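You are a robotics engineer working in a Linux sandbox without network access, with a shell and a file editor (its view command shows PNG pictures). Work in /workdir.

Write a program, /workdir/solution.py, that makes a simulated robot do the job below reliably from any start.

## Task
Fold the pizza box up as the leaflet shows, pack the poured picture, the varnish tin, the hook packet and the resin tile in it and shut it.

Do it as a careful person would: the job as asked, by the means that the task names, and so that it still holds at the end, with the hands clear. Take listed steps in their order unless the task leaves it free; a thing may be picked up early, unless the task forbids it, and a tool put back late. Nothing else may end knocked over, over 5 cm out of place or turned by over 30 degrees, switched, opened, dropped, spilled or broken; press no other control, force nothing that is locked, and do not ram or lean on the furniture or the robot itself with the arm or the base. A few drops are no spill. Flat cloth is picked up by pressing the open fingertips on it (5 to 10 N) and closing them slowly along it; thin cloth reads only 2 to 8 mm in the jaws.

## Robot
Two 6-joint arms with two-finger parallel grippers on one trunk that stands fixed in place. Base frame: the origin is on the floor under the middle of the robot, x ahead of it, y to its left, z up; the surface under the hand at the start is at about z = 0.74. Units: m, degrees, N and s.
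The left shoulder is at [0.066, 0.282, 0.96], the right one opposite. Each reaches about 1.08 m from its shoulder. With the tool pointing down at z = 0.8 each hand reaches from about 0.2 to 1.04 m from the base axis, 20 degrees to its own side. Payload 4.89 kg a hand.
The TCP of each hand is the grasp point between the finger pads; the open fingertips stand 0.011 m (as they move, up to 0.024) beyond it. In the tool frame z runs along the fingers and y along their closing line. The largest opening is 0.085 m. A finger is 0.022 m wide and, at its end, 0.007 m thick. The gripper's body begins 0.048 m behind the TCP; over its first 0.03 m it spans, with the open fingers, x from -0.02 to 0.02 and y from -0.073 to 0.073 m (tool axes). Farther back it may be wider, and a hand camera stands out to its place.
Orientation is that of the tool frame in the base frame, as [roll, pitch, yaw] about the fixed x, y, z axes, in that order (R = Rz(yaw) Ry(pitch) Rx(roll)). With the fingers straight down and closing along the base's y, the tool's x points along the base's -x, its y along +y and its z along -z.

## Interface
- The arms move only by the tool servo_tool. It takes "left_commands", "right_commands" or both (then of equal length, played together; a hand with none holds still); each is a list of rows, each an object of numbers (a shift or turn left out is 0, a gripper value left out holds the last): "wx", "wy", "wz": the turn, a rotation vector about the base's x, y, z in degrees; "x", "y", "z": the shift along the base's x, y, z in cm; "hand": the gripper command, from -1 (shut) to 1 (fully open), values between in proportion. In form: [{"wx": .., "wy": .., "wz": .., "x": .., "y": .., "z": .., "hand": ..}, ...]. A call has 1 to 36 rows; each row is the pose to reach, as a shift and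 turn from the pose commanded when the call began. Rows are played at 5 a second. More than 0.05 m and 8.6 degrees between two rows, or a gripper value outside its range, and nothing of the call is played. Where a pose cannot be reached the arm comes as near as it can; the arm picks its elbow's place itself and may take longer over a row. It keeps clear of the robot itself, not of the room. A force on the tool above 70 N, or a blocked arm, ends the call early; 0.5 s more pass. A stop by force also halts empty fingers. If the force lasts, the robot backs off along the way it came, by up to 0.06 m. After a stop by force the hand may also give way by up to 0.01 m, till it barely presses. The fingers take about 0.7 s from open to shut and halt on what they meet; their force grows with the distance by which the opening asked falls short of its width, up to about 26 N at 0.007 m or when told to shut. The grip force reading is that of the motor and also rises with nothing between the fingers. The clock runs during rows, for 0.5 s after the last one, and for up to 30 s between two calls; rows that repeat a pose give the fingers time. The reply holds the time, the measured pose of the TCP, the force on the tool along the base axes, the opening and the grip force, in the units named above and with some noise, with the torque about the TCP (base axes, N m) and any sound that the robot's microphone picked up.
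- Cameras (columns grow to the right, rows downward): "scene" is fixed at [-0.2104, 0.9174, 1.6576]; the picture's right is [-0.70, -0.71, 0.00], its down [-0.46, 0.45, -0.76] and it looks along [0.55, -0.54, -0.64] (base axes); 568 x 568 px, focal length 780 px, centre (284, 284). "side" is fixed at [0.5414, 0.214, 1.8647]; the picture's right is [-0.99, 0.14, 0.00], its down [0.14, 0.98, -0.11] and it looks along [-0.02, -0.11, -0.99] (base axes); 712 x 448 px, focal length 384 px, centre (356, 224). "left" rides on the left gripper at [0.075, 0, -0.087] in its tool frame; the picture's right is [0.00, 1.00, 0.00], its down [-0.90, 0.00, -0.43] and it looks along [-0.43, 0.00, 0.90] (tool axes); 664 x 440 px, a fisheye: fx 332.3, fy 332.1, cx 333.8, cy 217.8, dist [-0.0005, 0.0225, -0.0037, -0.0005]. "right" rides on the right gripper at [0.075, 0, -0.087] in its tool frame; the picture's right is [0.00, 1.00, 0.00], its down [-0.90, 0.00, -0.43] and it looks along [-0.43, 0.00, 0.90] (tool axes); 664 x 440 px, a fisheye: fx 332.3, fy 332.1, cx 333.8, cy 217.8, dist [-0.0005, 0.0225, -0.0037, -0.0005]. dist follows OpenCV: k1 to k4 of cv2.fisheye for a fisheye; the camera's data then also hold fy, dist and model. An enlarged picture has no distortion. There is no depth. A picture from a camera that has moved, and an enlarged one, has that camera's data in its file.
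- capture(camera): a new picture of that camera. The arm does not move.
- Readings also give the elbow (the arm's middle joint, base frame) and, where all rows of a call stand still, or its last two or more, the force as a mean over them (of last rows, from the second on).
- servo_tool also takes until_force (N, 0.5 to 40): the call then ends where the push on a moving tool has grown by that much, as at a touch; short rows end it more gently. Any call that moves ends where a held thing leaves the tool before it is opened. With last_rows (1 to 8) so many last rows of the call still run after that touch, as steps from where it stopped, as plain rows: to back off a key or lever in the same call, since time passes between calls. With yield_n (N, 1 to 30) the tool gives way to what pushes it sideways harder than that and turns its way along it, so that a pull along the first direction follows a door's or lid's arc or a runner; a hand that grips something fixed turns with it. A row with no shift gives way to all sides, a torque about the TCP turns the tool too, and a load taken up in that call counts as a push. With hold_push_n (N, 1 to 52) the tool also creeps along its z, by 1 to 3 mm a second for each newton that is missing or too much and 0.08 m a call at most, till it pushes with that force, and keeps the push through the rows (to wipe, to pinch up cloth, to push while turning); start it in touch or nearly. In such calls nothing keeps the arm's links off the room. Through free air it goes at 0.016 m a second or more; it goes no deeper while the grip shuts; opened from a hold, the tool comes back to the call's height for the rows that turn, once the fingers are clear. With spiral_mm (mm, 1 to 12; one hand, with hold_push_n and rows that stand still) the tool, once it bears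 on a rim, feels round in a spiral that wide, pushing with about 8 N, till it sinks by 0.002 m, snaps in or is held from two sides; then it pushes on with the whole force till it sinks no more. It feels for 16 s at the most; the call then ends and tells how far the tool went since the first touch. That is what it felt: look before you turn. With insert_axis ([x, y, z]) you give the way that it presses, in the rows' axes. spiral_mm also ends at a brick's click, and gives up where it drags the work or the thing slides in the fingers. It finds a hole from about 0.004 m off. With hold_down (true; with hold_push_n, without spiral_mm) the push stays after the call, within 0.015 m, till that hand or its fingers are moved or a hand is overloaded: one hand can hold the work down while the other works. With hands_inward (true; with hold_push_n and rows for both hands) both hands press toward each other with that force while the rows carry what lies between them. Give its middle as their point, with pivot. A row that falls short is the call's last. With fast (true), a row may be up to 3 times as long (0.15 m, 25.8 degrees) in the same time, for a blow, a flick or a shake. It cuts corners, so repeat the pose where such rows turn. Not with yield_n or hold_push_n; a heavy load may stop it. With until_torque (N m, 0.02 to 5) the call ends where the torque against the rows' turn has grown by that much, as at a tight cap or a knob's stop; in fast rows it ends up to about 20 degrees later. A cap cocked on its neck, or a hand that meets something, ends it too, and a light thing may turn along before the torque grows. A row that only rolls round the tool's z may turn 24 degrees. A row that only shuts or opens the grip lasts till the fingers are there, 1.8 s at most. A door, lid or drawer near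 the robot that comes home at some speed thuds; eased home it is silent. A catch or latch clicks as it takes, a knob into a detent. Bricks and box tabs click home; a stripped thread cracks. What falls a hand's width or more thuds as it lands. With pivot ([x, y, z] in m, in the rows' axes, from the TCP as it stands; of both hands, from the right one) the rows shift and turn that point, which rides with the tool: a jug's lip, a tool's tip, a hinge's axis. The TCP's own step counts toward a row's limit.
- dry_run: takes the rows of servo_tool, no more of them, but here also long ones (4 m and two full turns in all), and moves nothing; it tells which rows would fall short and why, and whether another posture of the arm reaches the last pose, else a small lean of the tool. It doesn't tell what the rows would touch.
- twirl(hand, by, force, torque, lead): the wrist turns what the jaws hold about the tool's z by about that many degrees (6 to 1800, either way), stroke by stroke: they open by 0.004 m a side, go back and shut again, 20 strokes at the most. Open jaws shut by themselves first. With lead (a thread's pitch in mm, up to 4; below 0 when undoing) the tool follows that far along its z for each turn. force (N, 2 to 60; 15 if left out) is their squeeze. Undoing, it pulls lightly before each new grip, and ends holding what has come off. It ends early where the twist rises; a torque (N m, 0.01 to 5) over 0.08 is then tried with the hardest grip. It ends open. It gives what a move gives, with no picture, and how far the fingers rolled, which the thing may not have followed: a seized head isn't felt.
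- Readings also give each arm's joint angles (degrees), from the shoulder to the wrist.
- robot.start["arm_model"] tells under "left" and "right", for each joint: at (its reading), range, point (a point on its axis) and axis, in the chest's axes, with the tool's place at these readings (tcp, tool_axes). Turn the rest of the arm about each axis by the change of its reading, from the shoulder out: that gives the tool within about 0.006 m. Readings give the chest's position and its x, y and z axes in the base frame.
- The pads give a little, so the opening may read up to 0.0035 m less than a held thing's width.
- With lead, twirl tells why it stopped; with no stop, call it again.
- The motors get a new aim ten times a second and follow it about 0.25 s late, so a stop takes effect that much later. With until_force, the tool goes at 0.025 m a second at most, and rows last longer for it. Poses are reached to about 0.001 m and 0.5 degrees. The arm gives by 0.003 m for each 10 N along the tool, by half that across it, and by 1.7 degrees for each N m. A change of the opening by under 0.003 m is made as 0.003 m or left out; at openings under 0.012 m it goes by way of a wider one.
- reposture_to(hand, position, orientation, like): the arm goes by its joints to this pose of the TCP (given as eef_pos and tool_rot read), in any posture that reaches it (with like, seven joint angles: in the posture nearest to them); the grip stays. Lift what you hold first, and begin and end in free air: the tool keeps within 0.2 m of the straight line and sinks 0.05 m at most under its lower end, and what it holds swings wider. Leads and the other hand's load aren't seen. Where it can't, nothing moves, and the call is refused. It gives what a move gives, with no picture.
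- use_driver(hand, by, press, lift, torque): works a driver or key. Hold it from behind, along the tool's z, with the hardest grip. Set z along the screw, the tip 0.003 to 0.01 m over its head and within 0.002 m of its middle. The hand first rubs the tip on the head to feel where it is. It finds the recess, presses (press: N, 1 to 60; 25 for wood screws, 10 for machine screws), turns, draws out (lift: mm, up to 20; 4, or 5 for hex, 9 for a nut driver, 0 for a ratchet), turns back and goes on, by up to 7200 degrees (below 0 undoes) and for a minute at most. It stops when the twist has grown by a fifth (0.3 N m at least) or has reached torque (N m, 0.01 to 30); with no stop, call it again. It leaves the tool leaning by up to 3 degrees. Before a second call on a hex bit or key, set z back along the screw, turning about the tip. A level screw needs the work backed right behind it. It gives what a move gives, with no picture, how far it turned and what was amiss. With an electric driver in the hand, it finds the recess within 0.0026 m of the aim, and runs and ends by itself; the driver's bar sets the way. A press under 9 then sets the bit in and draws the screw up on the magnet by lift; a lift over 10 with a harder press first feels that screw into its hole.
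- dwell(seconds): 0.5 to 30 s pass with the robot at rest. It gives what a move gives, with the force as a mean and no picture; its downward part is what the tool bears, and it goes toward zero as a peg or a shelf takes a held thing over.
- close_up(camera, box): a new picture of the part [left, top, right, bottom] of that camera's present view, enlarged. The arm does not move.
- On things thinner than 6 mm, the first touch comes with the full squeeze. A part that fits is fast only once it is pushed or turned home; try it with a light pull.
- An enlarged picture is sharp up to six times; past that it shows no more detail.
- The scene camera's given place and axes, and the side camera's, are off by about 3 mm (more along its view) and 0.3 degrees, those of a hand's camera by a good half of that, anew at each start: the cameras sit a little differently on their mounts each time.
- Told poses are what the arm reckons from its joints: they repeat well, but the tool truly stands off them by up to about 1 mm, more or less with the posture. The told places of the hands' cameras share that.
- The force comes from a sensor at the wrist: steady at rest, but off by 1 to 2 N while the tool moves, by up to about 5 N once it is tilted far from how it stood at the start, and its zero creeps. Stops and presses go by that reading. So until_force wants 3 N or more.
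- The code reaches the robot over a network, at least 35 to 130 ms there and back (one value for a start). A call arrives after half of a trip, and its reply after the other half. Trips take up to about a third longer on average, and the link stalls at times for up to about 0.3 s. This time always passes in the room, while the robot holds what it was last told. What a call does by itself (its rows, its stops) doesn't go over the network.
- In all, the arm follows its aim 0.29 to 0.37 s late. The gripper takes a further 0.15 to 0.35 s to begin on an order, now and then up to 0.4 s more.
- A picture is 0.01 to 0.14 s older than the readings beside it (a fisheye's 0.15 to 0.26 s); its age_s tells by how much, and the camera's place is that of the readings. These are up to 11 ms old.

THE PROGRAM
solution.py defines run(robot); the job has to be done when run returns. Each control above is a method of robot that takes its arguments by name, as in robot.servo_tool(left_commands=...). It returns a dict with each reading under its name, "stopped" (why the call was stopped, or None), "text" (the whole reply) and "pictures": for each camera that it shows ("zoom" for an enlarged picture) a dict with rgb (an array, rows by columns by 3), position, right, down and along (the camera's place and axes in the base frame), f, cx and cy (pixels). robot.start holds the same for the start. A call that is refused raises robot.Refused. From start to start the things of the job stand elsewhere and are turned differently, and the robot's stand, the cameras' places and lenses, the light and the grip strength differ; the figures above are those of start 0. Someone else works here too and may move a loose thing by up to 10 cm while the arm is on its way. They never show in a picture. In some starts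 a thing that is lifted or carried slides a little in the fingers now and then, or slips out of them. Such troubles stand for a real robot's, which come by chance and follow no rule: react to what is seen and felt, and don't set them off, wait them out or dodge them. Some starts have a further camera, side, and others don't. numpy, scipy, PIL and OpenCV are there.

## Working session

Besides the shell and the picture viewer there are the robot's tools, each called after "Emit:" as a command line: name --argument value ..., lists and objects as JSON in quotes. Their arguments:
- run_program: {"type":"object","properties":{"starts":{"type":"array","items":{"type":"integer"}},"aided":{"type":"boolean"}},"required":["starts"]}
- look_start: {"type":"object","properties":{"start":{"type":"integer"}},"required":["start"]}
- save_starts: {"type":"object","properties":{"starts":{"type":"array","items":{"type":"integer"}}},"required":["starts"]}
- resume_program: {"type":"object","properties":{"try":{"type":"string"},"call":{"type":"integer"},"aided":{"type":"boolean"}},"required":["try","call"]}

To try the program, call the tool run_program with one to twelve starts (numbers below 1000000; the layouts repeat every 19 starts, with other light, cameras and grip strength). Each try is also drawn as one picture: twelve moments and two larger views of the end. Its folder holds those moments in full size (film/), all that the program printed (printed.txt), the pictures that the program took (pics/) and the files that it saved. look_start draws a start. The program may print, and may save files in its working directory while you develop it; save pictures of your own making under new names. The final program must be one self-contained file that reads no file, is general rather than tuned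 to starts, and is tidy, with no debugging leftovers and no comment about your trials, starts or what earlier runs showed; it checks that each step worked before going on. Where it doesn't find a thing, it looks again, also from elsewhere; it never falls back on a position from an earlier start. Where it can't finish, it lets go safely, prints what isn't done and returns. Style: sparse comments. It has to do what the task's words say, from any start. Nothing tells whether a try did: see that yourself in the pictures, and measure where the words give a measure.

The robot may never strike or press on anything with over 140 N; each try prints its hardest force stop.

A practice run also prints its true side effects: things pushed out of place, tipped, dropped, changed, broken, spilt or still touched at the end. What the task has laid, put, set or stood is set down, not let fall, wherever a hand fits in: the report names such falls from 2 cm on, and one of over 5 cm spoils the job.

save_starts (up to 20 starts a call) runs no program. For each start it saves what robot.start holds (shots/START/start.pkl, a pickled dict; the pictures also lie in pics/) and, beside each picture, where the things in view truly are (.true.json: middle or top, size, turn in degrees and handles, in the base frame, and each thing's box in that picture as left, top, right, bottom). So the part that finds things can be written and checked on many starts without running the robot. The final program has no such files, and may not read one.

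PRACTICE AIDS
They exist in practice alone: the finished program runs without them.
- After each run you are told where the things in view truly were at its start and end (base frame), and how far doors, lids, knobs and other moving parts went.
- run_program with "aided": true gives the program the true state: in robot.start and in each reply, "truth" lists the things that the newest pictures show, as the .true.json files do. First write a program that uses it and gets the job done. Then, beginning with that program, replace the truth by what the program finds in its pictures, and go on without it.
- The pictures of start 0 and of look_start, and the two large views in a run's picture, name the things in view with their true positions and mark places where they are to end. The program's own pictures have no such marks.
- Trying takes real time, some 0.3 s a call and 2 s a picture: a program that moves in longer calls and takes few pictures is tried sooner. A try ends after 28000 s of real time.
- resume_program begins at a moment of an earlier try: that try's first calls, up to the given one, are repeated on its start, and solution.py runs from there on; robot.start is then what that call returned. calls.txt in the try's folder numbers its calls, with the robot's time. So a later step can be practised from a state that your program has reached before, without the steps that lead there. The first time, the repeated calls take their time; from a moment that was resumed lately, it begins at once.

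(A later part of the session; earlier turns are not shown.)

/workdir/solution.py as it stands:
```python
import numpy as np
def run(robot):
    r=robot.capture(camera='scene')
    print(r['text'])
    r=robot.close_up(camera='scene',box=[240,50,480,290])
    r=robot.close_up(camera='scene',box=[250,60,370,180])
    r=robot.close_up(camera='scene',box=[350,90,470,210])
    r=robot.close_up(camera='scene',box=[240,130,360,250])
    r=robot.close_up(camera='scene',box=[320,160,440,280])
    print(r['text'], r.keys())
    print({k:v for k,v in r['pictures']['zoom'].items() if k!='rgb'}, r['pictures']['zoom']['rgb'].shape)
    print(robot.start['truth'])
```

Emit:
run_program --starts '[10]' --aided true

```text
start 10: the program ran to its end; ended at 1 s after 6 calls; force stops 0; side effects: none; picture: runs/002_start10/film.png
truly, at the start (base frame, m): pizza box middle [0.727, -0.042, 0.741], turned -169.0 degrees; poured picture middle [0.888, 0.25, 0.748], turned -120.0 degrees; pizza box inside top [0.727, -0.044, 0.743], turned -169.0 degrees; varnish tin middle [0.685, 0.256, 0.749], turned -22.0 degrees; hook packet middle [0.917, -0.485, 0.749], turned -19.0 degrees; resin tile middle [0.73, -0.478, 0.748], turned 67.0 degrees; pizza box right lid wing middle [0.667, -0.297, 0.741], turned to 0.0 degrees (shut 90.0, open 0.0); pizza box inner wall middle [0.695, 0.13, 0.741], turned to 0.0 degrees (shut 90.0, open 0.0); pizza box wall top middle [0.7, 0.103, 0.741], turned to -0.0 degrees (shut 90.0, open 0.0); pizza box front wall middle [0.705, 0.076, 0.741], turned to -0.0 degrees (shut 90.0, open 0.0); pizza box right back ear middle [0.636, -0.182, 0.741], turned to 0.0 degrees (shut 90.0, open 0.0); pizza box right front ear middle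 [0.591, 0.057, 0.741], turned to -0.0 degrees (shut 90.0, open 0.0); pizza box left front ear middle [0.818, 0.099, 0.741], turned to -0.0 degrees (shut 90.0, open 0.0); pizza box lid middle [0.771, -0.275, 0.741], turned to 0.0 degrees (shut 90.0, open 0.0); pizza box lid flap middle [0.791, -0.384, 0.741], turned to 0.0 degrees (shut 90.0, open 0.0); pizza box back wall middle [0.749, -0.161, 0.741], turned to -0.0 degrees (shut 90.0, open 0.0)
truly, at the end (base frame, m): pizza box middle [0.727, -0.042, 0.741], turned -169.0 degrees; poured picture middle [0.888, 0.25, 0.748], turned -120.0 degrees; pizza box inside top [0.727, -0.044, 0.743], turned -169.0 degrees; varnish tin middle [0.685, 0.256, 0.749], turned -22.0 degrees; hook packet middle [0.917, -0.485, 0.749], turned -19.0 degrees; resin tile middle [0.73, -0.478, 0.748], turned 67.0 degrees; pizza box right lid wing middle [0.667, -0.297, 0.741], turned to 0.0 degrees (shut 90.0, open 0.0); pizza box inner wall middle [0.695, 0.13, 0.741], turned to 0.0 degrees (shut 90.0, open 0.0); pizza box wall top middle [0.7, 0.103, 0.741], turned to -0.0 degrees (shut 90.0, open 0.0); pizza box front wall middle [0.705, 0.076, 0.741], turned to -0.0 degrees (shut 90.0, open 0.0); pizza box right back ear middle [0.636, -0.182, 0.741], turned to 0.0 degrees (shut 90.0, open 0.0); pizza box right front ear middle [0.591, 0.057, 0.741], turned to -0.0 degrees (shut 90.0, open 0.0); pizza box left front ear middle [0.818, 0.099, 0.741], turned to -0.0 degrees (shut 90.0, open 0.0); pizza box lid middle [0.771, -0.275, 0.741], turned to 0.0 degrees (shut 90.0, open 0.0); pizza box lid flap middle [0.791, -0.384, 0.741], turned to 0.0 degrees (shut 90.0, open 0.0); pizza box back wall middle [0.749, -0.161, 0.741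], turned to -0.0 degrees (shut 90.0, open 0.0)
truly, parts that move: pizza box right lid wing turns from 90 (shut) to 0 (open) degrees: 0 at the start, 0 to 0 on the way, 0 at the end; pizza box inner wall turns from 90 (shut) to 0 (open) degrees: 0 at the start, 0 to 0 on the way, 0 at the end; pizza box wall top turns from 90 (shut) to 0 (open) degrees: -0 at the start, -0 to -0 on the way, -0 at the end; pizza box front wall turns from 90 (shut) to 0 (open) degrees: -0 at the start, -0 to -0 on the way, -0 at the end; pizza box right back ear turns from 90 (shut) to 0 (open) degrees: 0 at the start, 0 to 0 on the way, 0 at the end; pizza box right front ear turns from 90 (shut) to 0 (open) degrees: -0 at the start, -0 to -0 on the way, -0 at the end; pizza box left front ear turns from 90 (shut) to 0 (open) degrees: -0 at the start, -0 to -0 on the way, -0 at the end; pizza box lid turns from 90 (shut) to 0 (open) degrees: 0 at the start, 0 to 0 on the way, 0 at the end
 'yaw': -169.0}, {'name': 'varnish tin', 'centre': [0.685, 0.256, 0.749], 'size': [0.046, 0.046, 0.018], 'yaw': -22.0, 'tilt': 0, 'foot_top_z': [0.74, 0.758]}, {'name': 'hook packet', 'centre': [0.917, -0.485, 0.749], 'size': [0.06, 0.04, 0.018], 'yaw': -19.0, 'tilt': 0, 'foot_top_z': [0.74, 0.758]}, {'name': 'resin tile', 'centre': [0.73, -0.478, 0.748], 'size': [0.042, 0.042, 0.016], 'yaw': 67.0, 'tilt': 0, 'foot_top_z': [0.74, 0.756]}, {'name': 'pizza box right lid wing', 'centre': [0.667, -0.297, 0.741], 'handles': [[0.656, -0.31, 0.741]], 'moves': 'turns', 'axis': [-0.18, 0.98, 0.0], 'pivot': [0.685, -0.291, 0.741], 'now': 0.0, 'shut_open': [90.0, 0.0]}, {'name': 'pizza box inner wall', 'centre': [0.695, 0.13, 0.741], 'handles': [[0.692, 0.145, 0.741]], 'moves': 'turns', 'axis': [0.98, 0.18, 0.0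], 'pivot': [0.699, 0.106, 0.741], 'now': 0.0, 'shut_open': [90.0, 0.0]}, {'name': 'pizza box wall top', 'centre': [0.7, 0.103, 0.741], 'moves': 'turns', 'axis': [0.98, 0.18, 0.0], 'pivot': [0.7, 0.1, 0.741], 'now': -0.0, 'shut_open': [90.0, 0.0]}, {'name': 'pizza box front wall', 'centre': [0.705, 0.076, 0.741], 'moves': 'turns', 'axis': [0.98, 0.18, 0.0], 'pivot': [0.709, 0.053, 0.741], 'now': -0.0, 'shut_open': [90.0, 0.0]}, {'name': 'pizza box right back ear', 'centre': [0.636, -0.182, 0.741], 'handles': [[0.644, -0.201, 0.741]], 'moves': 'turns', 'axis': [-0.98, -0.18, 0.0], 'pivot': [0.63, -0.155, 0.741], 'now': 0.0, 'shut_open': [90.0, 0.0]}, {'name': 'pizza box right front ear', 'centre': [0.591, 0.057, 0.741], 'handles': [[0.591, 0.08, 0.741]], 'moves': 'turns', 'axis': [0.98, 0.18, 0.0], 'pivot': [0.596, 0.028, 0.741], 'now': -0.0, 'shut_open': [90.0, 0.0]}, {'name': 'pizza box left front ear', 'centre': [0.818, 0.099, 0.741], 'handles': [[0.804, 0.12, 0.741]], 'moves': 'turns', 'axis': [0.98, 0.18, 0.0], 'pivot': [0.824, 0.071, 0.741], 'now': -0.0, 'shut_open': [90.0, 0.0]}, {'name': 'pizza box lid', 'centre': [0.771, -0.275, 0.741], 'moves': 'turns', 'axis': [-0.98, -0.18, 0.0], 'pivot': [0.754, -0.184, 0.741], 'now': 0.0, 'shut_open': [90.0, 0.0]}, {'name': 'pizza box lid flap', 'centre': [0.791, -0.384, 0.741], 'handles': [[0.793, -0.396, 0.741]], 'moves': 'turns', 'axis': [-0.98, -0.18, 0.0], 'pivot': [0.787, -0.364, 0.741], 'now': 0.0, 'shut_open': [90.0, 0.0]}, {'name': 'pizza box back wall', 'centre': [0.749, -0.161, 0.741], 'moves': 'turns', 'axis': [-0.98, -0.18, 0.0], 'pivot': [0.745, -0.137, 0.741], 'now': -0.0, 'shut_open': [90.0, 0.0]}]
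```

```bash
cd /workdir; ls -R runs/002_start10 | head -50; head -c 1500 runs/002_start10/printed.txt; cat runs/002_start10/calls.txt
```

```text
runs/002_start10:
calls.txt
film
film.png
pics
printed.txt
solution.py

runs/002_start10/film:
00_0s.png
01_0s.png
02_0s.png
03_0s.png
04_0s.png
05_0s.png
06_0s.png
07_0s.png
08_0s.png
09_1s.png
10_1s.png
11_1s.png

runs/002_start10/pics:
000_left.json
000_left.png
000_right.json
000_right.png
000_scene.json
000_scene.png
000_side.json
000_side.png
001_scene.json
001_scene.png
002_zoom.json
002_zoom.png
003_zoom.json
003_zoom.png
004_zoom.json
004_zoom.png
005_zoom.json
005_zoom.png
006_zoom.json
006_zoom.png
taken
4.73 times; it has an f, cx and cy of its own dict_keys(['stopped', 'text', '4.73 times; it has an f, cx and cy of its own', 'truth', 'pictures'])
{'position': array([ 0.4404, -0.8302,  1.4397]), 'right': array([ 0.8339, -0.552 ,  0.    ]), 'down': array([-0.3424, -0.5172, -0.7844]), 'along': array([ 0.433 ,  0.654 , -0.6203]), 'f': 3007.7, 'cx': -170.4, 'cy': 586.9, 'age_s': 0.043} (568, 568, 3)
[{'name': 'pizza box', 'centre': [0.727, -0.042, 0.741], 'size': [0.183, 0.193, 0.003], 'yaw': -169.0, 'tilt': 0, 'foot_top_z': [0.74, 0.743]}, {'name': 'poured picture', 'centre': [0.888, 0.25, 0.748], 'size': [0.05, 0.14, 0.017], 'yaw': -120.0, 'tilt': 0, 'foot_top_z': [0.74, 0.757]}, {'name': 'pizza box inside', 'top': [0.727, -0.044, 0.743], 'size': [0.156, 0.156], 'yaw': -169.0}, {'name': 'varnish tin', 'centre': [0.685, 0.256, 0.749], 'size': [0.046, 0.046, 0.018], 'yaw': -22.0, 'tilt': 0, 'foot_top_z': [0.74, 0.758]}, {'name': 'hook packet', 'centre': [0.917, -0.485, 0.749], 'size': [0.06, 0.04, 0.018], 'yaw': -19.0, 'tilt': 0, 'foot_top_z': [0.74, 0.758]}, {'name': 'resin tile', 'centre': [0.73, -0.478, 0.748], 'size':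 [0.042, 0.042, 0.016], 'yaw': 67.0, 'tilt': 0, 'foot_top_z': [0.74, 0.756]}, {'name': 'pizza box right lid wing', 'centre': [0.667, -0.297, 0.741], 'handles': [[0.656, -0.31, 0.741]], 'moves': 'turns', 'axis': [-0.18, 0.98, 0.0], 'pivot': [0.685, -0.291, 0.741], 'now': 0.0, 'shut_open': [90.0, 0.0]}, {'name': 'pizza box inner wall', 'centre': [0.695, 0.131 0.1 s capture
2 0.3 s close_up
3 0.5 s close_up
4 0.6 s close_up
5 0.8 s close_up
6 1.0 s close_up
```

View /workdir/runs/002_start10/pics/002_zoom.png

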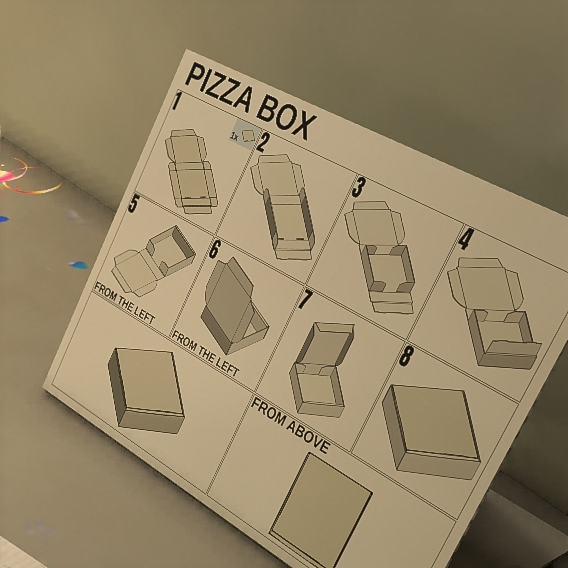

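```bash
cd /workdir; pip list 2>/dev/null | head -40; mkdir -p src; cat > src/core.py <<'E'
import numpy as np
import cv2
from scipy.spatial.transform import Rotation as Rot, Slerp

HANDS = ('left', 'right')
UP = np.array([0.0, 0.0, 1.0])


def unit(v):
    v = np.asarray(v, float)
    return v / np.linalg.norm(v)


def rot(axis, deg):
    return Rot.from_rotvec(unit(axis) * np.radians(deg)).as_matrix()


def tool(z, x):
    """Tool axes with the fingers along z and the camera on the side of x."""
    z = unit(z)
    x = unit(np.asarray(x, float) - z * np.dot(x, z))
    return np.column_stack([x, np.cross(z, x), z])


def angle_between(Ra, Rb):
    return np.degrees(Rot.from_matrix(Rb @ Ra.T).magnitude())


class Arms:
    def __init__(self, robot):
        self.robot = robot
        self.last = robot.start
        self.p, self.R, self.g = {}, {}, {}
        for h in HANDS:
            self.sync(h)
            self.g[h] = min(self.last[h + '_grip_width'], 0.085)

    def pos(self, h):
        return np.array(self.last[h + '_eef_pos'])

    def ori(self, h):
        return Rot.from_euler('xyz', self.last[h + '_tool_rot'], degrees=True).as_matrix()

    def force(self, h):
        return np.array(self.last[h + '_force'])

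    def width(self, h):
        return self.last[h + '_grip_width']

    def sync(self, h):
        self.p[h], self.R[h] = self.pos(h), self.ori(h)

    def row(self, h, p, R, g):
        d = (p - self.p[h]) * 100
        w = Rot.from_matrix(R @ self.R[h].T).as_rotvec(degrees=True)
        r = dict(x=d[0], y=d[1], z=d[2], wx=w[0], wy=w[1], wz=w[2])
        if g is not None:
            r['hand'] = np.clip(g / 0.0425 - 1, -1, 1)
        return {k: float(v) for k, v in r.items()}

    def play(self, paths, **kw):
        """paths: {hand: [(position, axes, opening or None), ...]}, all of one length."""
        n = len(next(iter(paths.values())))
        i = 0
        while i < n:
            j = min(i + 36, n)
            for h, path in paths.items():
                while j > i + 1 and any(angle_between(self.R[h], q[1]) > 170 for q in path[i:j]):
                    j -= 1
            args = {h + '_commands': [self.row(h, *q) for q in path[i:j]] for h, path in paths.items()}
            self.last = self.robot.servo_tool(**args, **kw)
            for h, path in paths.items():
                self.p[h], self.R[h] = path[j - 1][0].copy(), path[j - 1][1].copy()
                for q in path[i:j]:
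                    if q[2] is not None:
                        self.g[h] = q[2]
            if self.last['stopped']:
                for h in paths:
                    self.sync(h)
                return self.last['stopped']
            i = j
        return None

    def move(self, step=0.04, turn=8.0, rest=0, **kw):
        """left=, right=: a waypoint (position, axes, opening) or a list of them; None keeps the value."""
        ways = {}
        for h in HANDS:
            w = kw.pop(h, None)
            if w is None:
                continue
            p, R, pts = self.p[h], self.R[h], []
            for q in (w if isinstance(w, list) else [w]):
                q = tuple(q) + (None,) * (3 - len(q))
                p = p if q[0] is None else np.asarray(q[0], float)
                R = R if q[1] is None else q[1]
                pts.append((p, R, q[2]))
            ways[h] = pts
        legs = max(len(w) for w in ways.values())
        paths = {h: [] for h in ways}
        at = {h: (self.p[h], self.R[h], self.g[h]) for h in ways}
        for k in range(legs):
            to = {h: w[min(k, len(w) - 1)] for h, w in ways.items()}
            n = max(max(np.linalg.norm(to[h][0] - at[h][0]) / step, angle_between(at[h][1], to[h][1]) / turn) for h in ways)
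            n = max(1, int(np.ceil(n - 1e-6)))
            for h in ways:
                (p0, R0, g0), (p1, R1, g1) = at[h], to[h]
                w = Rot.from_matrix(R1 @ R0.T).as_rotvec()
                for t in np.arange(1, n + 1) / n:
                    g = None if g1 is None else g0 + (g1 - g0) * t
                    paths[h].append((p0 + (p1 - p0) * t, Rot.from_rotvec(w * t).as_matrix() @ R0, g))
                at[h] = (p1, R1, g0 if g1 is None else g1)
        for h in paths:
            paths[h] += [paths[h][-1]] * rest
        return self.play(paths, **kw)

    def grip(self, **widths):
        return self.play({h: [(self.p[h], self.R[h], g)] for h, g in widths.items()})


def project(cam, P):
    d = np.asarray(P, float) - cam['position']
    x, y, z = d @ cam['right'], d @ cam['down'], d @ cam['along']
    if cam.get('model') == 'fisheye':
        r = np.maximum(np.hypot(x, y), 1e-9)
        t = np.arctan2(r, z)
        k = cam['dist']
        s = t * (1 + k[0] * t**2 + k[1] * t**4 + k[2] * t**6 + k[3] * t**8) / r
        s = np.where(t < 1.35, s, 1e5)
    else:
        s = np.where(z > 1e-3, 1 / np.maximum(z, 1e-3), 1e5)
    return np.stack([cam['cx'] + cam['f'] * x * s, cam['cy'] + cam.get('fy', cam['f']) * y * s], -1)
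E
cat > src/dev.py <<'E'


def truth(r):
    return {t['name'].replace('pizza box ', ''): t for t in r.get('truth', [])}


def angles(r):
    return ' '.join(f"{n}={t['now']:.0f}" for n, t in sorted(truth(r).items()) if 'now' in t)


def true_frame(r):
    T = truth(r)
    c = np.array(T['pizza box']['centre'])
    a = np.radians(T['pizza box']['yaw'])
    for n in ('lid flap', 'lid'):
        if n in T and abs(T[n]['now']) < 1 and abs(T[n]['centre'][2] - 0.741) < 0.002 and T['pizza box'].get('tilt', 0) < 1:
            v = np.array(T[n]['centre']) - c
            a2 = np.arctan2(v[1], v[0]) - np.pi / 2
            if abs((a2 - a + np.pi) % (2 * np.pi) - np.pi) < 0.02:
                a = a2
                break
    return np.array([c[0], c[1], 0.74]), rot(UP, np.degrees(a))
E
cat > mk.sh <<'E'
#!/bin/bash
cd /workdir; cat src/core.py src/dev.py "$@" > solution.py; python3 -m py_compile solution.py
E
chmod +x mk.sh
cat > src/e1.py <<'E'

def run(robot):
    A = Arms(robot)
    o, B = true_frame(robot.start)
    print(o, B)
    for b in ([318,22,436,97],[425,30,543,105],[318,75,436,150],[425,80,543,155]):
        robot.close_up(camera='side', box=b)
    Rc = tool([0.43,0,-0.9],[-1,0,0]); Rc = tool([-0.43,0,-0.9],[-1,0,0])
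    A.move(left=([0.55,0.5,1.1],None))
    for yy in (-0.12,0.1,0.28):
        c = o + B@[0,yy,0] + [0,0,0.30]
        A.move(right=(c - Rc@[0.075,0,-0.087],Rc),rest=2)
        print(A.last['text'])
        r=robot.capture(camera='right'); cam=r['pictures']['right']
        for xx in (-0.075,0.075):
            u=project(cam,o+B@[xx,yy,0.003])
            robot.close_up(camera='right',box=[int(u[0]-130),int(max(0,u[1]-86)),int(u[0]+130),int(u[1]+86)])
E
./mk.sh src/e1.py
```

```text
(no output)
```

Emit:
run_program --starts '[4]' --aided true

```text
start 4: the program ran to its end; ended at 10 s after 17 calls; force stops 0; side effects: none; picture: runs/003_start4/film.png
truly, at the start (base frame, m): pizza box middle [0.666, -0.006, 0.741], turned 17.0 degrees; poured picture middle [0.814, 0.379, 0.748], turned 52.0 degrees; pizza box inside top [0.665, -0.004, 0.743], turned 17.0 degrees; varnish tin middle [0.633, 0.422, 0.749], turned 141.0 degrees; hook packet middle [0.836, -0.385, 0.749], turned -179.0 degrees; resin tile middle [0.529, -0.441, 0.748], turned -131.0 degrees; pizza box inner wall middle [0.718, -0.173, 0.741], turned to 0.0 degrees (shut 90.0, open 0.0); pizza box wall top middle [0.71, -0.147, 0.741], turned to -0.0 degrees (shut 90.0, open 0.0); pizza box left front ear middle [0.592, -0.157, 0.741], turned to -0.0 degrees (shut 90.0, open 0.0); pizza box front wall middle [0.702, -0.121, 0.741], turned to -0.0 degrees (shut 90.0, open 0.0); pizza box left lid wing middle [0.493, 0.191, 0.741], turned to 0.0 degrees (shut 90.0, open 0.0); pizza box lid middle [0.595, 0.219, 0.741], turned to 0.0 degrees (shut 90.0, open 0.0); pizza box lid flap middle [0.561, 0.325, 0.741], turned to 0.0 degrees (shut 90.0, open 0.0); pizza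 box left back ear middle [0.519, 0.074, 0.741], turned to 0.0 degrees (shut 90.0, open 0.0); pizza box right front ear middle [0.813, -0.088, 0.741], turned to -0.0 degrees (shut 90.0, open 0.0); pizza box back wall middle [0.629, 0.109, 0.741], turned to -0.0 degrees (shut 90.0, open 0.0)
truly, at the end (base frame, m): pizza box middle [0.666, -0.006, 0.741], turned 17.0 degrees; poured picture middle [0.814, 0.379, 0.748], turned 52.0 degrees; pizza box inside top [0.665, -0.004, 0.743], turned 17.0 degrees; varnish tin middle [0.633, 0.422, 0.749], turned 141.0 degrees; hook packet middle [0.836, -0.385, 0.749], turned -179.0 degrees; resin tile middle [0.529, -0.441, 0.748], turned -131.0 degrees; pizza box back wall middle [0.629, 0.109, 0.741], turned to -0.0 degrees (shut 90.0, open 0.0); pizza box right back ear middle [0.74, 0.143, 0.741], turned to 0.0 degrees (shut 90.0, open 0.0); pizza box lid middle [0.595, 0.219, 0.741], turned to 0.0 degrees (shut 90.0, open 0.0); pizza box right lid wing middle [0.695, 0.254, 0.741], turned to 0.0 degrees (shut 90.0, open 0.0); pizza box left back ear middle [0.519, 0.074, 0.741], turned to 0.0 degrees (shut 90.0, open 0.0); pizza box right side middle [0.776, 0.029, 0.741], turned to 0.0 degrees (shut 90.0, open 0.0); pizza box left lid wing middle [0.493, 0.191, 0.741], turned to 0.0 degrees (shut 90.0, open 0.0); pizza box left side middle [0.555, -0.041, 0.741], turned to 0.0 degrees (shut 90.0, open 0.0); pizza box lid flap middle [0.561, 0.325, 0.741], turned to 0.0 degrees (shut 90.0, open 0.0); pizza box front wall middle [0.702, -0.121, 0.741], turned to -0.0 degrees (shut 90.0, open 0.0)
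truly, parts that move: pizza box inner wall turns from 90 (shut) to 0 (open) degrees: 0 at the start, 0 to 0 on the way, 0 at the end; pizza box wall top turns from 90 (shut) to 0 (open) degrees: -0 at the start, -0 to -0 on the way, -0 at the end; pizza box left front ear turns from 90 (shut) to 0 (open) degrees: -0 at the start, -0 to -0 on the way, -0 at the end; pizza box front wall turns from 90 (shut) to 0 (open) degrees: -0 at the start, -0 to -0 on the way, -0 at the end; pizza box left lid wing turns from 90 (shut) to 0 (open) degrees: 0 at the start, 0 to 0 on the way, 0 at the end; pizza box lid turns from 90 (shut) to 0 (open) degrees: 0 at the start, 0 to 0 on the way, 0 at the end; pizza box lid flap turns from 90 (shut) to 0 (open) degrees: 0 at the start, 0 to 0 on the way, 0 at the end; pizza box left back ear turns from 90 (shut) to 0 (open) degrees: 0 at the start, 0 to 0 on the way, 0 at the end
80.0, 0.0, 180.0]
left_force: [-0.1, -0.1, 0.3]
left_mean force: [-0.16, -0.33, 0.29]
left_ft_torque: [-0.01, 0.0, 0.01]
left_grip_width: 0.0853
left_grip_force: 0.1
left_joint angles: [-24.9, -1.6, 0.0, 97.9, 96.3, 90.0, -24.9]
left_elbow: [0.0521, 0.4092, 1.3849]
right_eef_pos: [0.7326, -0.1203, 0.9288]
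right_tool_rot: [179.9, -25.3, -179.9]
right_force: [1.0, 0.8, -0.5]
right_mean force: [1.26, 1.25, -0.23]
right_ft_torque: [-0.1, 0.1, 0.01]
right_grip_width: 0.0853
right_grip_force: 0.0
right_joint angles: [11.8, 52.9, 0.0, 40.9, 69.0, 85.0, 10.6]
right_elbow: [0.3911, -0.3429, 1.2159]
right joints allow a turn about the tool's z of: [160.0, -180.0]
chest position: [0.0, 0.0, 0.9599]
chest axes: [[1.0, 0.0001, 0.0], [-0.0001, 1.0, 0.0], [0.0, 0.0, 1.0]]
clock: 8.0
left_eef_pos: [0.5499, 0.4999, 1.1]
left_tool_rot: [-180.0, 0.0, 180.0]
left_force: [-0.3, -0.2, 0.1]
left_mean force: [0.14, -0.26, 0.41]
left_ft_torque: [0.01, -0.03, 0.0]
left_grip_width: 0.0853
left_grip_force: 0.1
left_joint angles: [-24.9, -1.6, 0.0, 97.9, 96.3, 90.0, -24.9]
left_elbow: [0.0521, 0.4092, 1.3849]
right_eef_pos: [0.6656, 0.0896, 0.9289]
right_tool_rot: [179.9, -25.3, -179.9]
right_force: [0.9, 0.7, -0.7]
right_mean force: [0.99, 1.19, -0.28]
right_ft_torque: [-0.08, 0.12, 0.01]
right_grip_width: 0.0853
right_grip_force: 0.1
right_joint angles: [26.9, 63.6, 0.0, 20.9, 61.6, 78.9, 24.5]
right_elbow: [0.3961, -0.2421, 1.1489]
right joints allow a turn about the tool's z of: [150.0, -200.0]
chest position: [0.0, 0.0, 0.9599]
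chest axes: [[1.0, 0.0001, 0.0], [-0.0001, 1.0, 0.0], [0.0, 0.0, 1.0]]
clock: 9.7
left_eef_pos: [0.5499, 0.4998, 1.1001]
left_tool_rot: [-180.0, 0.0, 180.0]
left_force: [-0.1, 0.0, 0.6]
left_ft_torque: [0.0, 0.0, 0.0]
left_grip_width: 0.0853
left_grip_force: 0.0
left_joint angles: [-24.9, -1.6, 0.0, 97.9, 96.3, 90.0, -24.9]
left_elbow: [0.0521, 0.4092, 1.3849]
right_eef_pos: [0.6501, 0.1346, 0.9289]
right_tool_rot: [179.9, -25.2, -179.9]
right_force: [2.1, 1.0, -0.3]
right_ft_torque: [-0.11, 0.23, 0.01]
right_grip_width: 0.0853
right_grip_force: 0.1
right_joint angles: [30.0, 72.8, 0.0, 2.4, 53.1, 77.7, 27.4]
right_elbow: [0.4081, -0.2109, 1.0859]
right hand out of reach, approached as far as the arm can: row 2 (row 2: joint 3 at its end (1 is at the shoulder); short by 0.024 m and 0.0 degrees)
right joints allow a turn about the tool's z of: [140.0, -200.0]
chest position: [0.0, 0.0, 0.9599]
chest axes: [[1.0, 0.0, 0.0], [0.0, 1.0, 0.0], [0.0, 0.0, 1.0]]
```

```bash
cd /workdir; cat > util.py <<'E'
import json,glob,numpy as np,cv2,sys,os
sys.path.insert(0,'/workdir/src')
from core import *
from PIL import Image
def loadcam(p):
    c=json.load(open(p[:-4]+'.json'))
    c={k:(np.array(v) if k in('position','right','down','along') else v) for k,v in c.items()}
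    c['rgb']=np.array(Image.open(p).convert('RGB'))
    return c
def sample(cam,P):
    u=project(cam,P).astype(np.float32)
    h,w=cam['rgb'].shape[:2]
    ok=(u[...,0]>=0)&(u[...,0]<=w-1)&(u[...,1]>=0)&(u[...,1]<=h-1)
    return cv2.remap(cam['rgb'],u[...,0]-0.5,u[...,1]-0.5,cv2.INTER_LINEAR),ok
E
ls runs/003_start4/pics/*.png; python3 -c "
from util import *
fs=sorted(glob.glob('runs/003_start4/pics/*zoom.png'))
cs=[loadcam(f) for f in fs[:4]]
c=dict(cs[0]); 
U,V=np.meshgrid(np.arange(1340),np.arange(800))
P=c['position']+c['along']+((U-c['cx'])/c['f'])[...,None]*c['right']+((V-c['cy'])/c['f'])[...,None]*c['down']
M=np.zeros((800,1340,3),np.uint8)
for k in cs:
    im,ok=sample(k,P); M[ok]=im[ok]
Image.fromarray(M).save('v/leaf.jpg',quality=92)
cs=[loadcam(f) for f in fs[4:]]
a=np.radians(17.6); 
o=np.array([0.666,-0.006,0.74]); B=rot(UP,17.5)
Y,X=np.meshgrid(np.arange(-0.22,0.39,0.0004),np.arange(-0.16,0.16,0.0004))
P=o+np.stack([X,Y,0*X+0.003],-1)@B.T
M=np.zeros(P.shape,np.uint8)
for k in cs[::-1]:
    im,ok=sample(k,P); M[ok]=im[ok]
Image.fromarray(M).save('v/blank.png')
"
```

```text
runs/003_start4/pics/000_left.png
runs/003_start4/pics/000_right.png
runs/003_start4/pics/000_scene.png
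runs/003_start4/pics/000_side.png
runs/003_start4/pics/001_zoom.png
runs/003_start4/pics/002_zoom.png
runs/003_start4/pics/003_zoom.png
runs/003_start4/pics/004_zoom.png
runs/003_start4/pics/008_right.png
runs/003_start4/pics/009_zoom.png
runs/003_start4/pics/010_zoom.png
runs/003_start4/pics/012_right.png
runs/003_start4/pics/013_zoom.png
runs/003_start4/pics/014_zoom.png
runs/003_start4/pics/016_right.png
runs/003_start4/pics/017_zoom.png
runs/003_start4/pics/018_zoom.png
```

View /workdir/v/leaf.jpg

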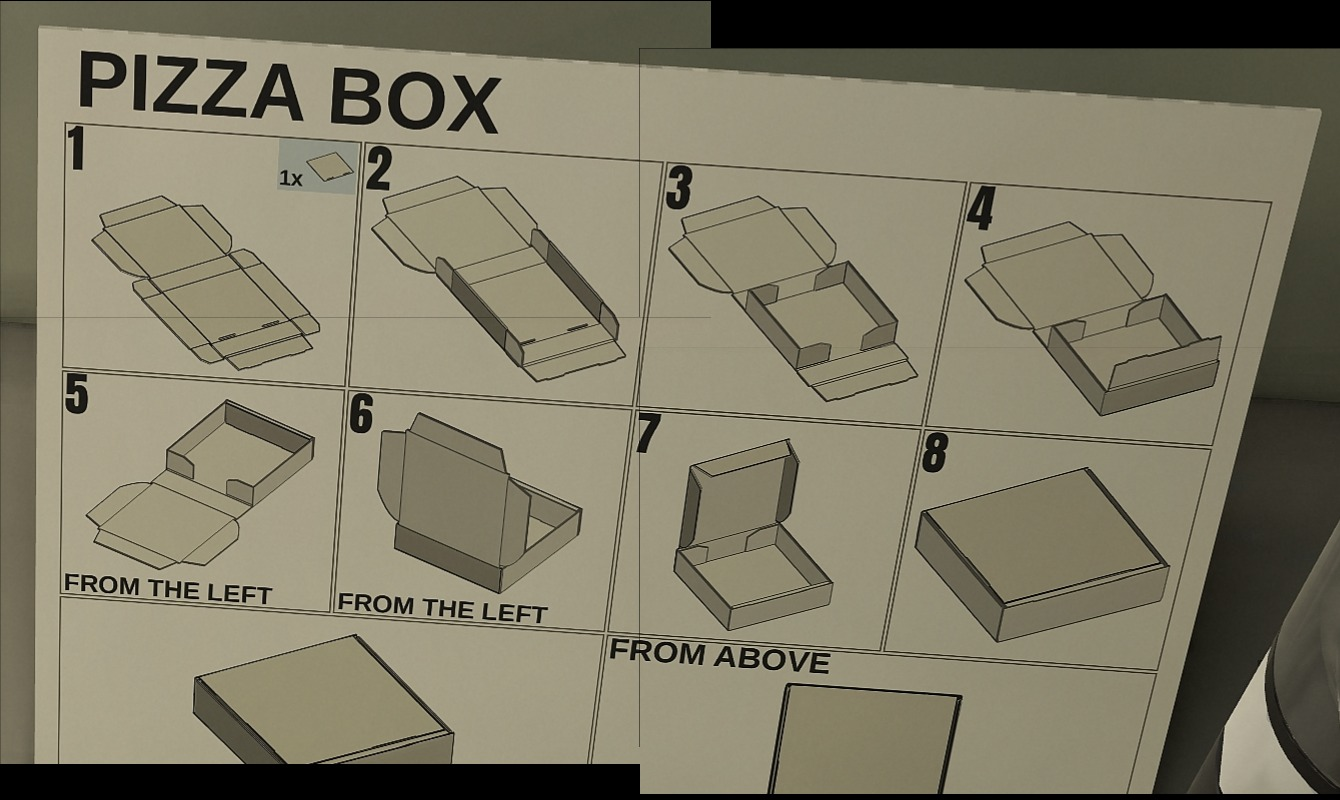

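View /workdir/v/blank.png

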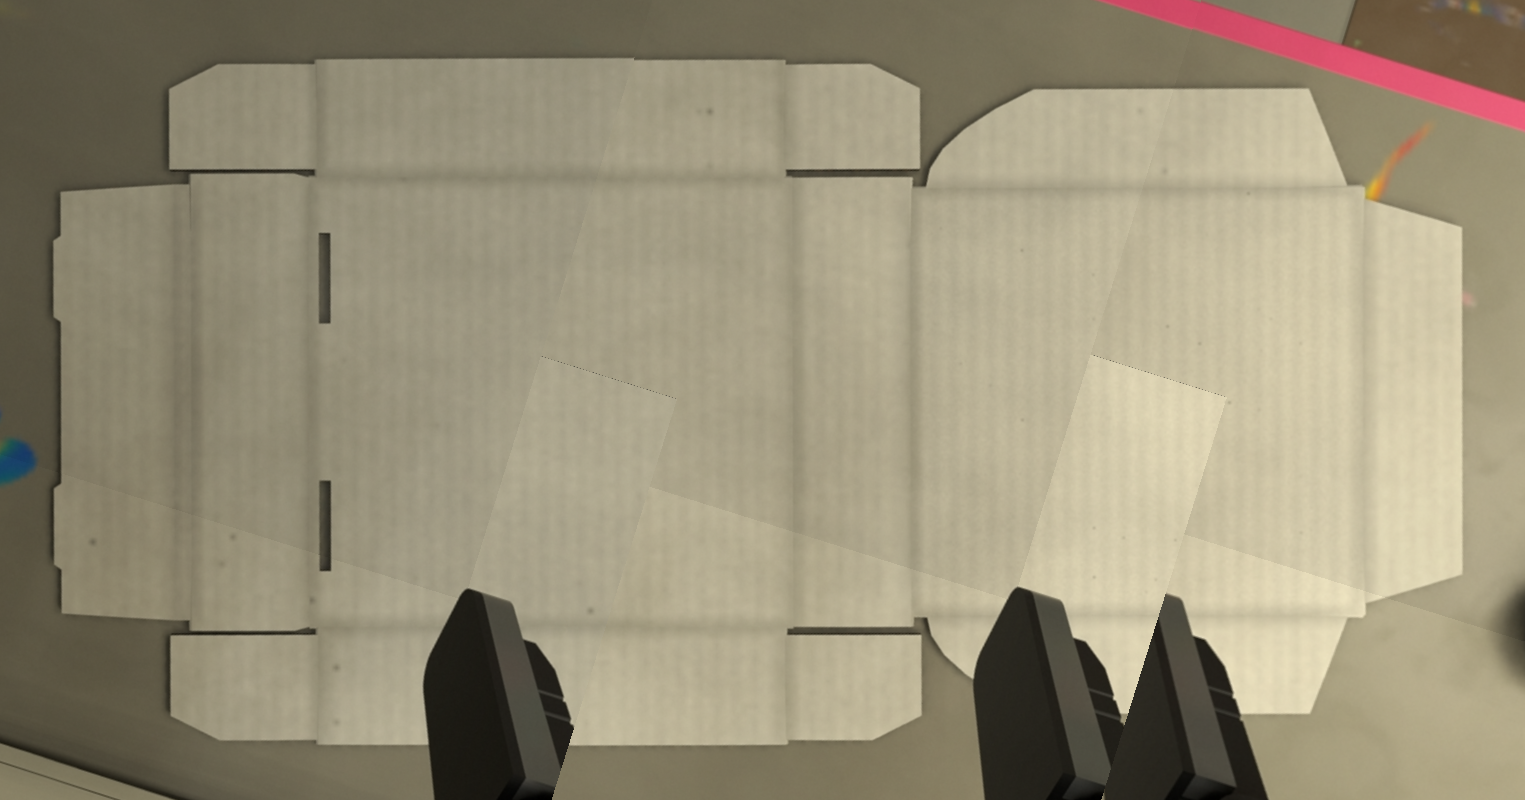

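```bash
cd /workdir
cat >> src/dev.py <<'E'


def show(A, o, B, tag='', hands=HANDS):
    s = ' | '.join(f"{h[0]} p={np.round((B.T @ (A.pos(h) - o)) * 1000, 1)} f={np.round(B.T @ A.force(h), 1)} w={A.width(h) * 1000:.0f}" for h in hands)
    T = truth(A.last)
    b = T.get('pizza box')
    extra = [l for l in A.last['text'].split('\n') if ':' not in l or 'sound' in l or 'reach' in l or 'stop' in l]
    print(f"[{A.last.get('clock')}] {tag} {s} {extra if extra else ''}")
    short = lambda n: ''.join(w[0] for w in n.split()) if n != 'lid' else 'lid'
    print('      ', ' '.join(f"{short(n)}={t['now']:.0f}" for n, t in sorted(T.items()) if 'now' in t and abs(t['now']) > 0.6),
          '' if b is None else f"box {np.round((B.T @ (np.array(b['centre']) - o)) * 1000)} yaw {b['yaw']} tilt {b['tilt']}")
E
cat > src/e2.py <<'E'

def run(robot):
    A = Arms(robot)
    o, B = true_frame(robot.start)
    W = lambda x,y,z: o + B@[x,y,z]
    Rr = tool(B@[0,-0.3,-1], B@[0,1,0]); Rl = tool(B@[0,0,-1], B@[0,-1,0])
    tip = lambda p,R: p - R[:,2]*0.024
    A.move(right=(tip(W(0,0.08,0.08),Rr),Rr,0), left=(tip(W(0.155,-0.03,0.08),Rl),Rl,0), rest=2)
    show(A,o,B,'above')
    A.move(right=(tip(W(0,0.08,0.012),Rr),), left=(tip(W(0.155,-0.03,0.012),Rl),), rest=2)
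    A.move(right=(tip(W(0,0.08,-0.01),Rr),), step=0.002, until_force=4); show(A,o,B,'r touch')
    A.move(right=(A.p['right']-[0,0,0.007],), step=0.002, rest=2); show(A,o,B,'r press')
    A.move(left=(tip(W(0.155,-0.03,-0.01),Rl),), step=0.002, until_force=3); show(A,o,B,'l touch')
    print(A.last['text'])
    z=A.pos('left')[2]+0.001
    robot.capture(camera='side')
    def L(x,dz,tag,**k):
        p=W(x,-0.03,0); p[2]=z+dz
        A.move(left=(p,),step=0.003,rest=2,**k); show(A,o,B,tag,['left'])
    L(0.155,0,'up')
    L(0.14,0,'edge',until_force=5)
    x=(B.T@(A.pos('left')-o))[0]
    for dx,dz in [(0.002,0.0),(0.002,0.002),(0.003,0.005),(0.004,0.01),(0.008,0.015),(0.015,0.02),(0.025,0.025),(0.04,0.025),(0.048,0.025),(0.03,0.025),(0.0,0.025),(0.06,0.025),(0.0,0.025),(0.075,0.025),(0.0,0.025)]:
        L(x-dx,dz,f'{dx} {dz}')
    A.last=robot.dwell(seconds=10); show(A,o,B,'dwell')
    robot.capture(camera='left')
E
./mk.sh src/e2.py
```

```text
(no output)
```

Emit:
run_program --starts '[17]' --aided true

```text
start 17: the program ran to its end; ended at 69 s after 25 calls; force stops 0; side effects: home box is still touched; picture: runs/004_start17/film.png
truly, at the start (base frame, m): pizza box middle [0.603, 0.037, 0.741], turned 179.0 degrees; poured picture middle [0.695, 0.361, 0.748], turned 106.0 degrees; pizza box inside top [0.603, 0.035, 0.743], turned 179.0 degrees; varnish tin middle [0.559, 0.364, 0.749], turned 84.0 degrees; hook packet middle [0.685, -0.449, 0.749], turned 170.0 degrees; resin tile middle [0.825, -0.36, 0.748], turned 44.0 degrees; pizza box lid flap middle [0.596, -0.31, 0.741], turned to 0.0 degrees (shut 90.0, open 0.0); pizza box right front ear middle [0.49, 0.161, 0.741], turned to -0.0 degrees (shut 90.0,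 open 0.0); pizza box lid middle [0.598, -0.2, 0.741], turned to 0.0 degrees (shut 90.0, open 0.0); pizza box wall top middle [0.606, 0.185, 0.741], turned to -0.0 degrees (shut 90.0, open 0.0); pizza box front wall middle [0.605, 0.157, 0.741], turned to -0.0 degrees (shut 90.0, open 0.0); pizza box inner wall middle [0.606, 0.212, 0.741], turned to 0.0 degrees (shut 90.0, open 0.0); pizza box left lid wing middle [0.704, -0.205, 0.741], turned to 0.0 degrees (shut 90.0, open 0.0); pizza box right lid wing middle [0.493, -0.201, 0.741], turned to 0.0 degrees (shut 90.0, open 0.0); pizza box right side middle [0.487, 0.039, 0.741], turned to 0.0 degrees (shut 90.0, open 0.0); pizza box left front ear middle [0.721, 0.157, 0.741], turned to -0.0 degrees (shut 90.0, open 0.0)
truly, at the end (base frame, m): pizza box middle [0.605, 0.036, 0.741], turned 178.0 degrees; poured picture middle [0.695, 0.361, 0.748], turned 106.0 degrees; pizza box inside top [0.605, 0.035, 0.743], turned 178.0 degrees; varnish tin middle [0.559, 0.364, 0.749], turned 84.0 degrees; hook packet middle [0.685, -0.449, 0.749], turned 170.0 degrees; resin tile middle [0.825, -0.36, 0.748], turned 44.0 degrees; pizza box back wall middle [0.602, -0.084, 0.741], turned to 0.0 degrees (shut 90.0, open 0.0); pizza box right side middle [0.49, 0.04, 0.742], turned to 0.0 degrees (shut 90.0, open 0.0); pizza box right front ear middle [0.493, 0.162, 0.742], turned to 0.0 degrees (shut 90.0, open 0.0); pizza box right back ear middle [0.486, -0.081, 0.742], turned to 0.0 degrees (shut 90.0, open 0.0); pizza box left back ear middle [0.717, -0.087, 0.742], turned to 0.0 degrees (shut 90.0, open 0.0); pizza box left side middle [0.721, 0.033, 0.742], turned to 0.0 degrees (shut 90.0, open 0.0); pizza box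 lid middle [0.599, -0.2, 0.741], turned to -0.0 degrees (shut 90.0, open 0.0); pizza box front wall middle [0.609, 0.157, 0.741], turned to -0.0 degrees (shut 90.0, open 0.0); pizza box right lid wing middle [0.493, -0.2, 0.741], turned to 0.0 degrees (shut 90.0, open 0.0); pizza box left lid wing middle [0.704, -0.206, 0.742], turned to 0.0 degrees (shut 90.0, open 0.0)
truly, parts that move: pizza box lid flap turns from 90 (shut) to 0 (open) degrees: 0 at the start, 0 to 0 on the way, 0 at the end; pizza box right front ear turns from 90 (shut) to 0 (open) degrees: -0 at the start, -0 to -0 on the way, 0 at the end; pizza box lid turns from 90 (shut) to 0 (open) degrees: 0 at the start, 0 to 0 on the way, -0 at the end; pizza box wall top turns from 90 (shut) to 0 (open) degrees: -0 at the start, -0 to -0 on the way, 0 at the end; pizza box front wall turns from 90 (shut) to 0 (open) degrees: -0 at the start, -0 to -0 on the way, -0 at the end; pizza box inner wall turns from 90 (shut) to 0 (open) degrees: 0 at the start, 0 to 0 on the way, 0 at the end; pizza box left lid wing turns from 90 (shut) to 0 (open) degrees: 0 at the start, 0 to 0 on the way, 0 at the end; pizza box right lid wing turns from 90 (shut) to 0 (open) degrees: 0 at the start, 0 to 0 on the way, 0 at the end
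right_force: [-3.6, -1.0, 16.1]
right_ft_torque: [-0.04, 0.12, 0.0]
right_grip_width: 0.0
right_grip_force: 26.3
right_joint angles: [16.5, 37.4, 0.0, 104.0, 146.7, 74.0, -71.5]
right_elbow: [0.306, -0.3398, 1.297]
left joints allow a turn about the tool's z of: [110.0, -230.0]
chest position: [-0.0004, 0.0001, 0.96]
chest axes: [[1.0, 0.0, 0.0004], [0.0, 1.0, 0.0], [-0.0004, 0.0, 1.0]]
[13.2] up l p=[155.2 -29.5  15.6] f=[0.1 0.9 0.3] w=0 
        box [0. 0. 1.] yaw 179.0 tilt 0
[14.5] edge l p=[151.3 -30.   15.5] f=[0.6 0.  0.8] w=0 ["stopped in row 3 (left hand): the force on the tool changed by as much as was asked; the commanded pose now lies on the row's line, as far along as the tool got"]
        box [-1. -0.  1.] yaw 179.0 tilt 0
[15.8] 0.002 0.0 l p=[149.6 -29.9  15.7] f=[ 2.2 -0.7  1.2] w=0 
        box [-2.  1.  1.] yaw 178.0 tilt 0
[17.2] 0.002 0.002 l p=[149.4 -29.9  17.4] f=[0.7 0.4 0.4] w=0 
        box [-2.  1.  1.] yaw 178.0 tilt 0
[18.8] 0.003 0.005 l p=[147.9 -30.3  20.5] f=[1.2 0.4 0.7] w=0 
        box [-2.  1.  1.] yaw 178.0 tilt 0
[20.3] 0.004 0.01 l p=[147.3 -29.8  25.6] f=[1.  0.2 0.2] w=0 
        box [-2.  1.  1.] yaw 178.0 tilt 0
[22.1] 0.008 0.015 l p=[143.3 -29.3  30.5] f=[0.2 0.8 0.7] w=0 
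        box [-2.  1.  1.] yaw 178.0 tilt 0
[23.8] 0.015 0.02 l p=[136.8 -29.8  35.3] f=[1.6 0.1 0.3] w=0 
        box [-2.  1.  1.] yaw 178.0 tilt 0
[25.8] 0.025 0.025 l p=[126.3 -29.5  40.3] f=[1.2 0.7 0.6] w=0 
        box [-2.  1.  1.] yaw 178.0 tilt 0
[28.0] 0.04 0.025 l p=[111.2 -29.5  40.2] f=[ 1.4 -0.3  0.7] w=0 
        box [-2.  1.  1.] yaw 178.0 tilt 0
[29.7] 0.048 0.025 l p=[103.5 -29.5  40.5] f=[ 0.8 -0.8  0.7] w=0 
        box [-2.  1.  1.] yaw 178.0 tilt 0
[32.1] 0.03 0.025 l p=[120.5 -30.   40.6] f=[0.5 0.3 0.9] w=0 
        box [-2.  1.  1.] yaw 178.0 tilt 0
[35.2] 0.0 0.025 l p=[151.3 -30.2  40.2] f=[-0.3  0.6 -0.1] w=0 
        box [-2.  1.  1.] yaw 178.0 tilt 0
[40.4] 0.06 0.025 l p=[ 91.1 -30.1  40.3] f=[0.9 0.4 0.9] w=0 
        box [-2.  1.  1.] yaw 178.0 tilt 0
[45.5] 0.0 0.025 l p=[151.4 -30.2  40.3] f=[0.7 0.4 1.1] w=0 
        box [-2.  1.  1.] yaw 178.0 tilt 0
[51.7] 0.075 0.025 l p=[ 76.4 -30.4  40.5] f=[1.  0.3 0.9] w=0 
        box [-2.  1.  1.] yaw 178.0 tilt 0
[57.9] 0.0 0.025 l p=[151.1 -29.6  40.4] f=[0.  0.  0.5] w=0 
        box [-2.  1.  1.] yaw 178.0 tilt 0
[68.5] dwell l p=[151.1 -29.7  40.4] f=[-0.2 -0.4  0.6] w=0 | r p=[ 0.2 87.7 29.6] f=[0.1 0.1 1.5] w=0 
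        box [-2.  1.  1.] yaw 178.0 tilt 0
```

```bash
cd /workdir; grep -A1 '^\[' runs/004_start17/printed.txt | head -12
```

```text
[3.5] above l p=[155.1 -30.  104.2] f=[0.1 0.7 1.4] w=0 | r p=[-1.000e-01  8.700e+01  1.035e+02] f=[-0.1  0.4  0.1] w=0 
        box [0. 0. 1.] yaw 179.0 tilt 0
[6.8] r touch l p=[154.5 -29.7  35.8] f=[ 0.7 -0.5  0.9] w=0 | r p=[ 0.5 87.4 29.5] f=[-0.3 -0.2  0.7] w=0 ["stopped in row 5 (right hand): the force on the tool changed by as much as was asked; the commanded pose now lies on the row's line, as far along as the tool got"]
        box [0. 0. 1.] yaw 179.0 tilt 0
[8.7] r press l p=[154.8 -29.7  35.9] f=[ 0.9 -0.2  1.1] w=0 | r p=[ 0.4 87.3 29.1] f=[ 3.7  1.2 16.5] w=0 
        box [0. 0. 1.] yaw 179.0 tilt 0
[11.7] l touch l p=[155.  -29.6  14.4] f=[0.4 0.9 0.6] w=0 | r p=[ 0.3 87.3 29.1] f=[ 3.6  1.1 16.1] w=0 
        box [0. 0. 1.] yaw 179.0 tilt 0
--
[13.2] up l p=[155.2 -29.5  15.6] f=[0.1 0.9 0.3] w=0 
        box [0. 0. 1.] yaw 179.0 tilt 0
[14.5] edge l p=[151.3 -30.   15.5] f=[0.6 0.  0.8] w=0 ["stopped in row 3 (left hand): the force on the tool changed by as much as was asked; the commanded pose now lies on the row's line, as far along as the tool got"]
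```

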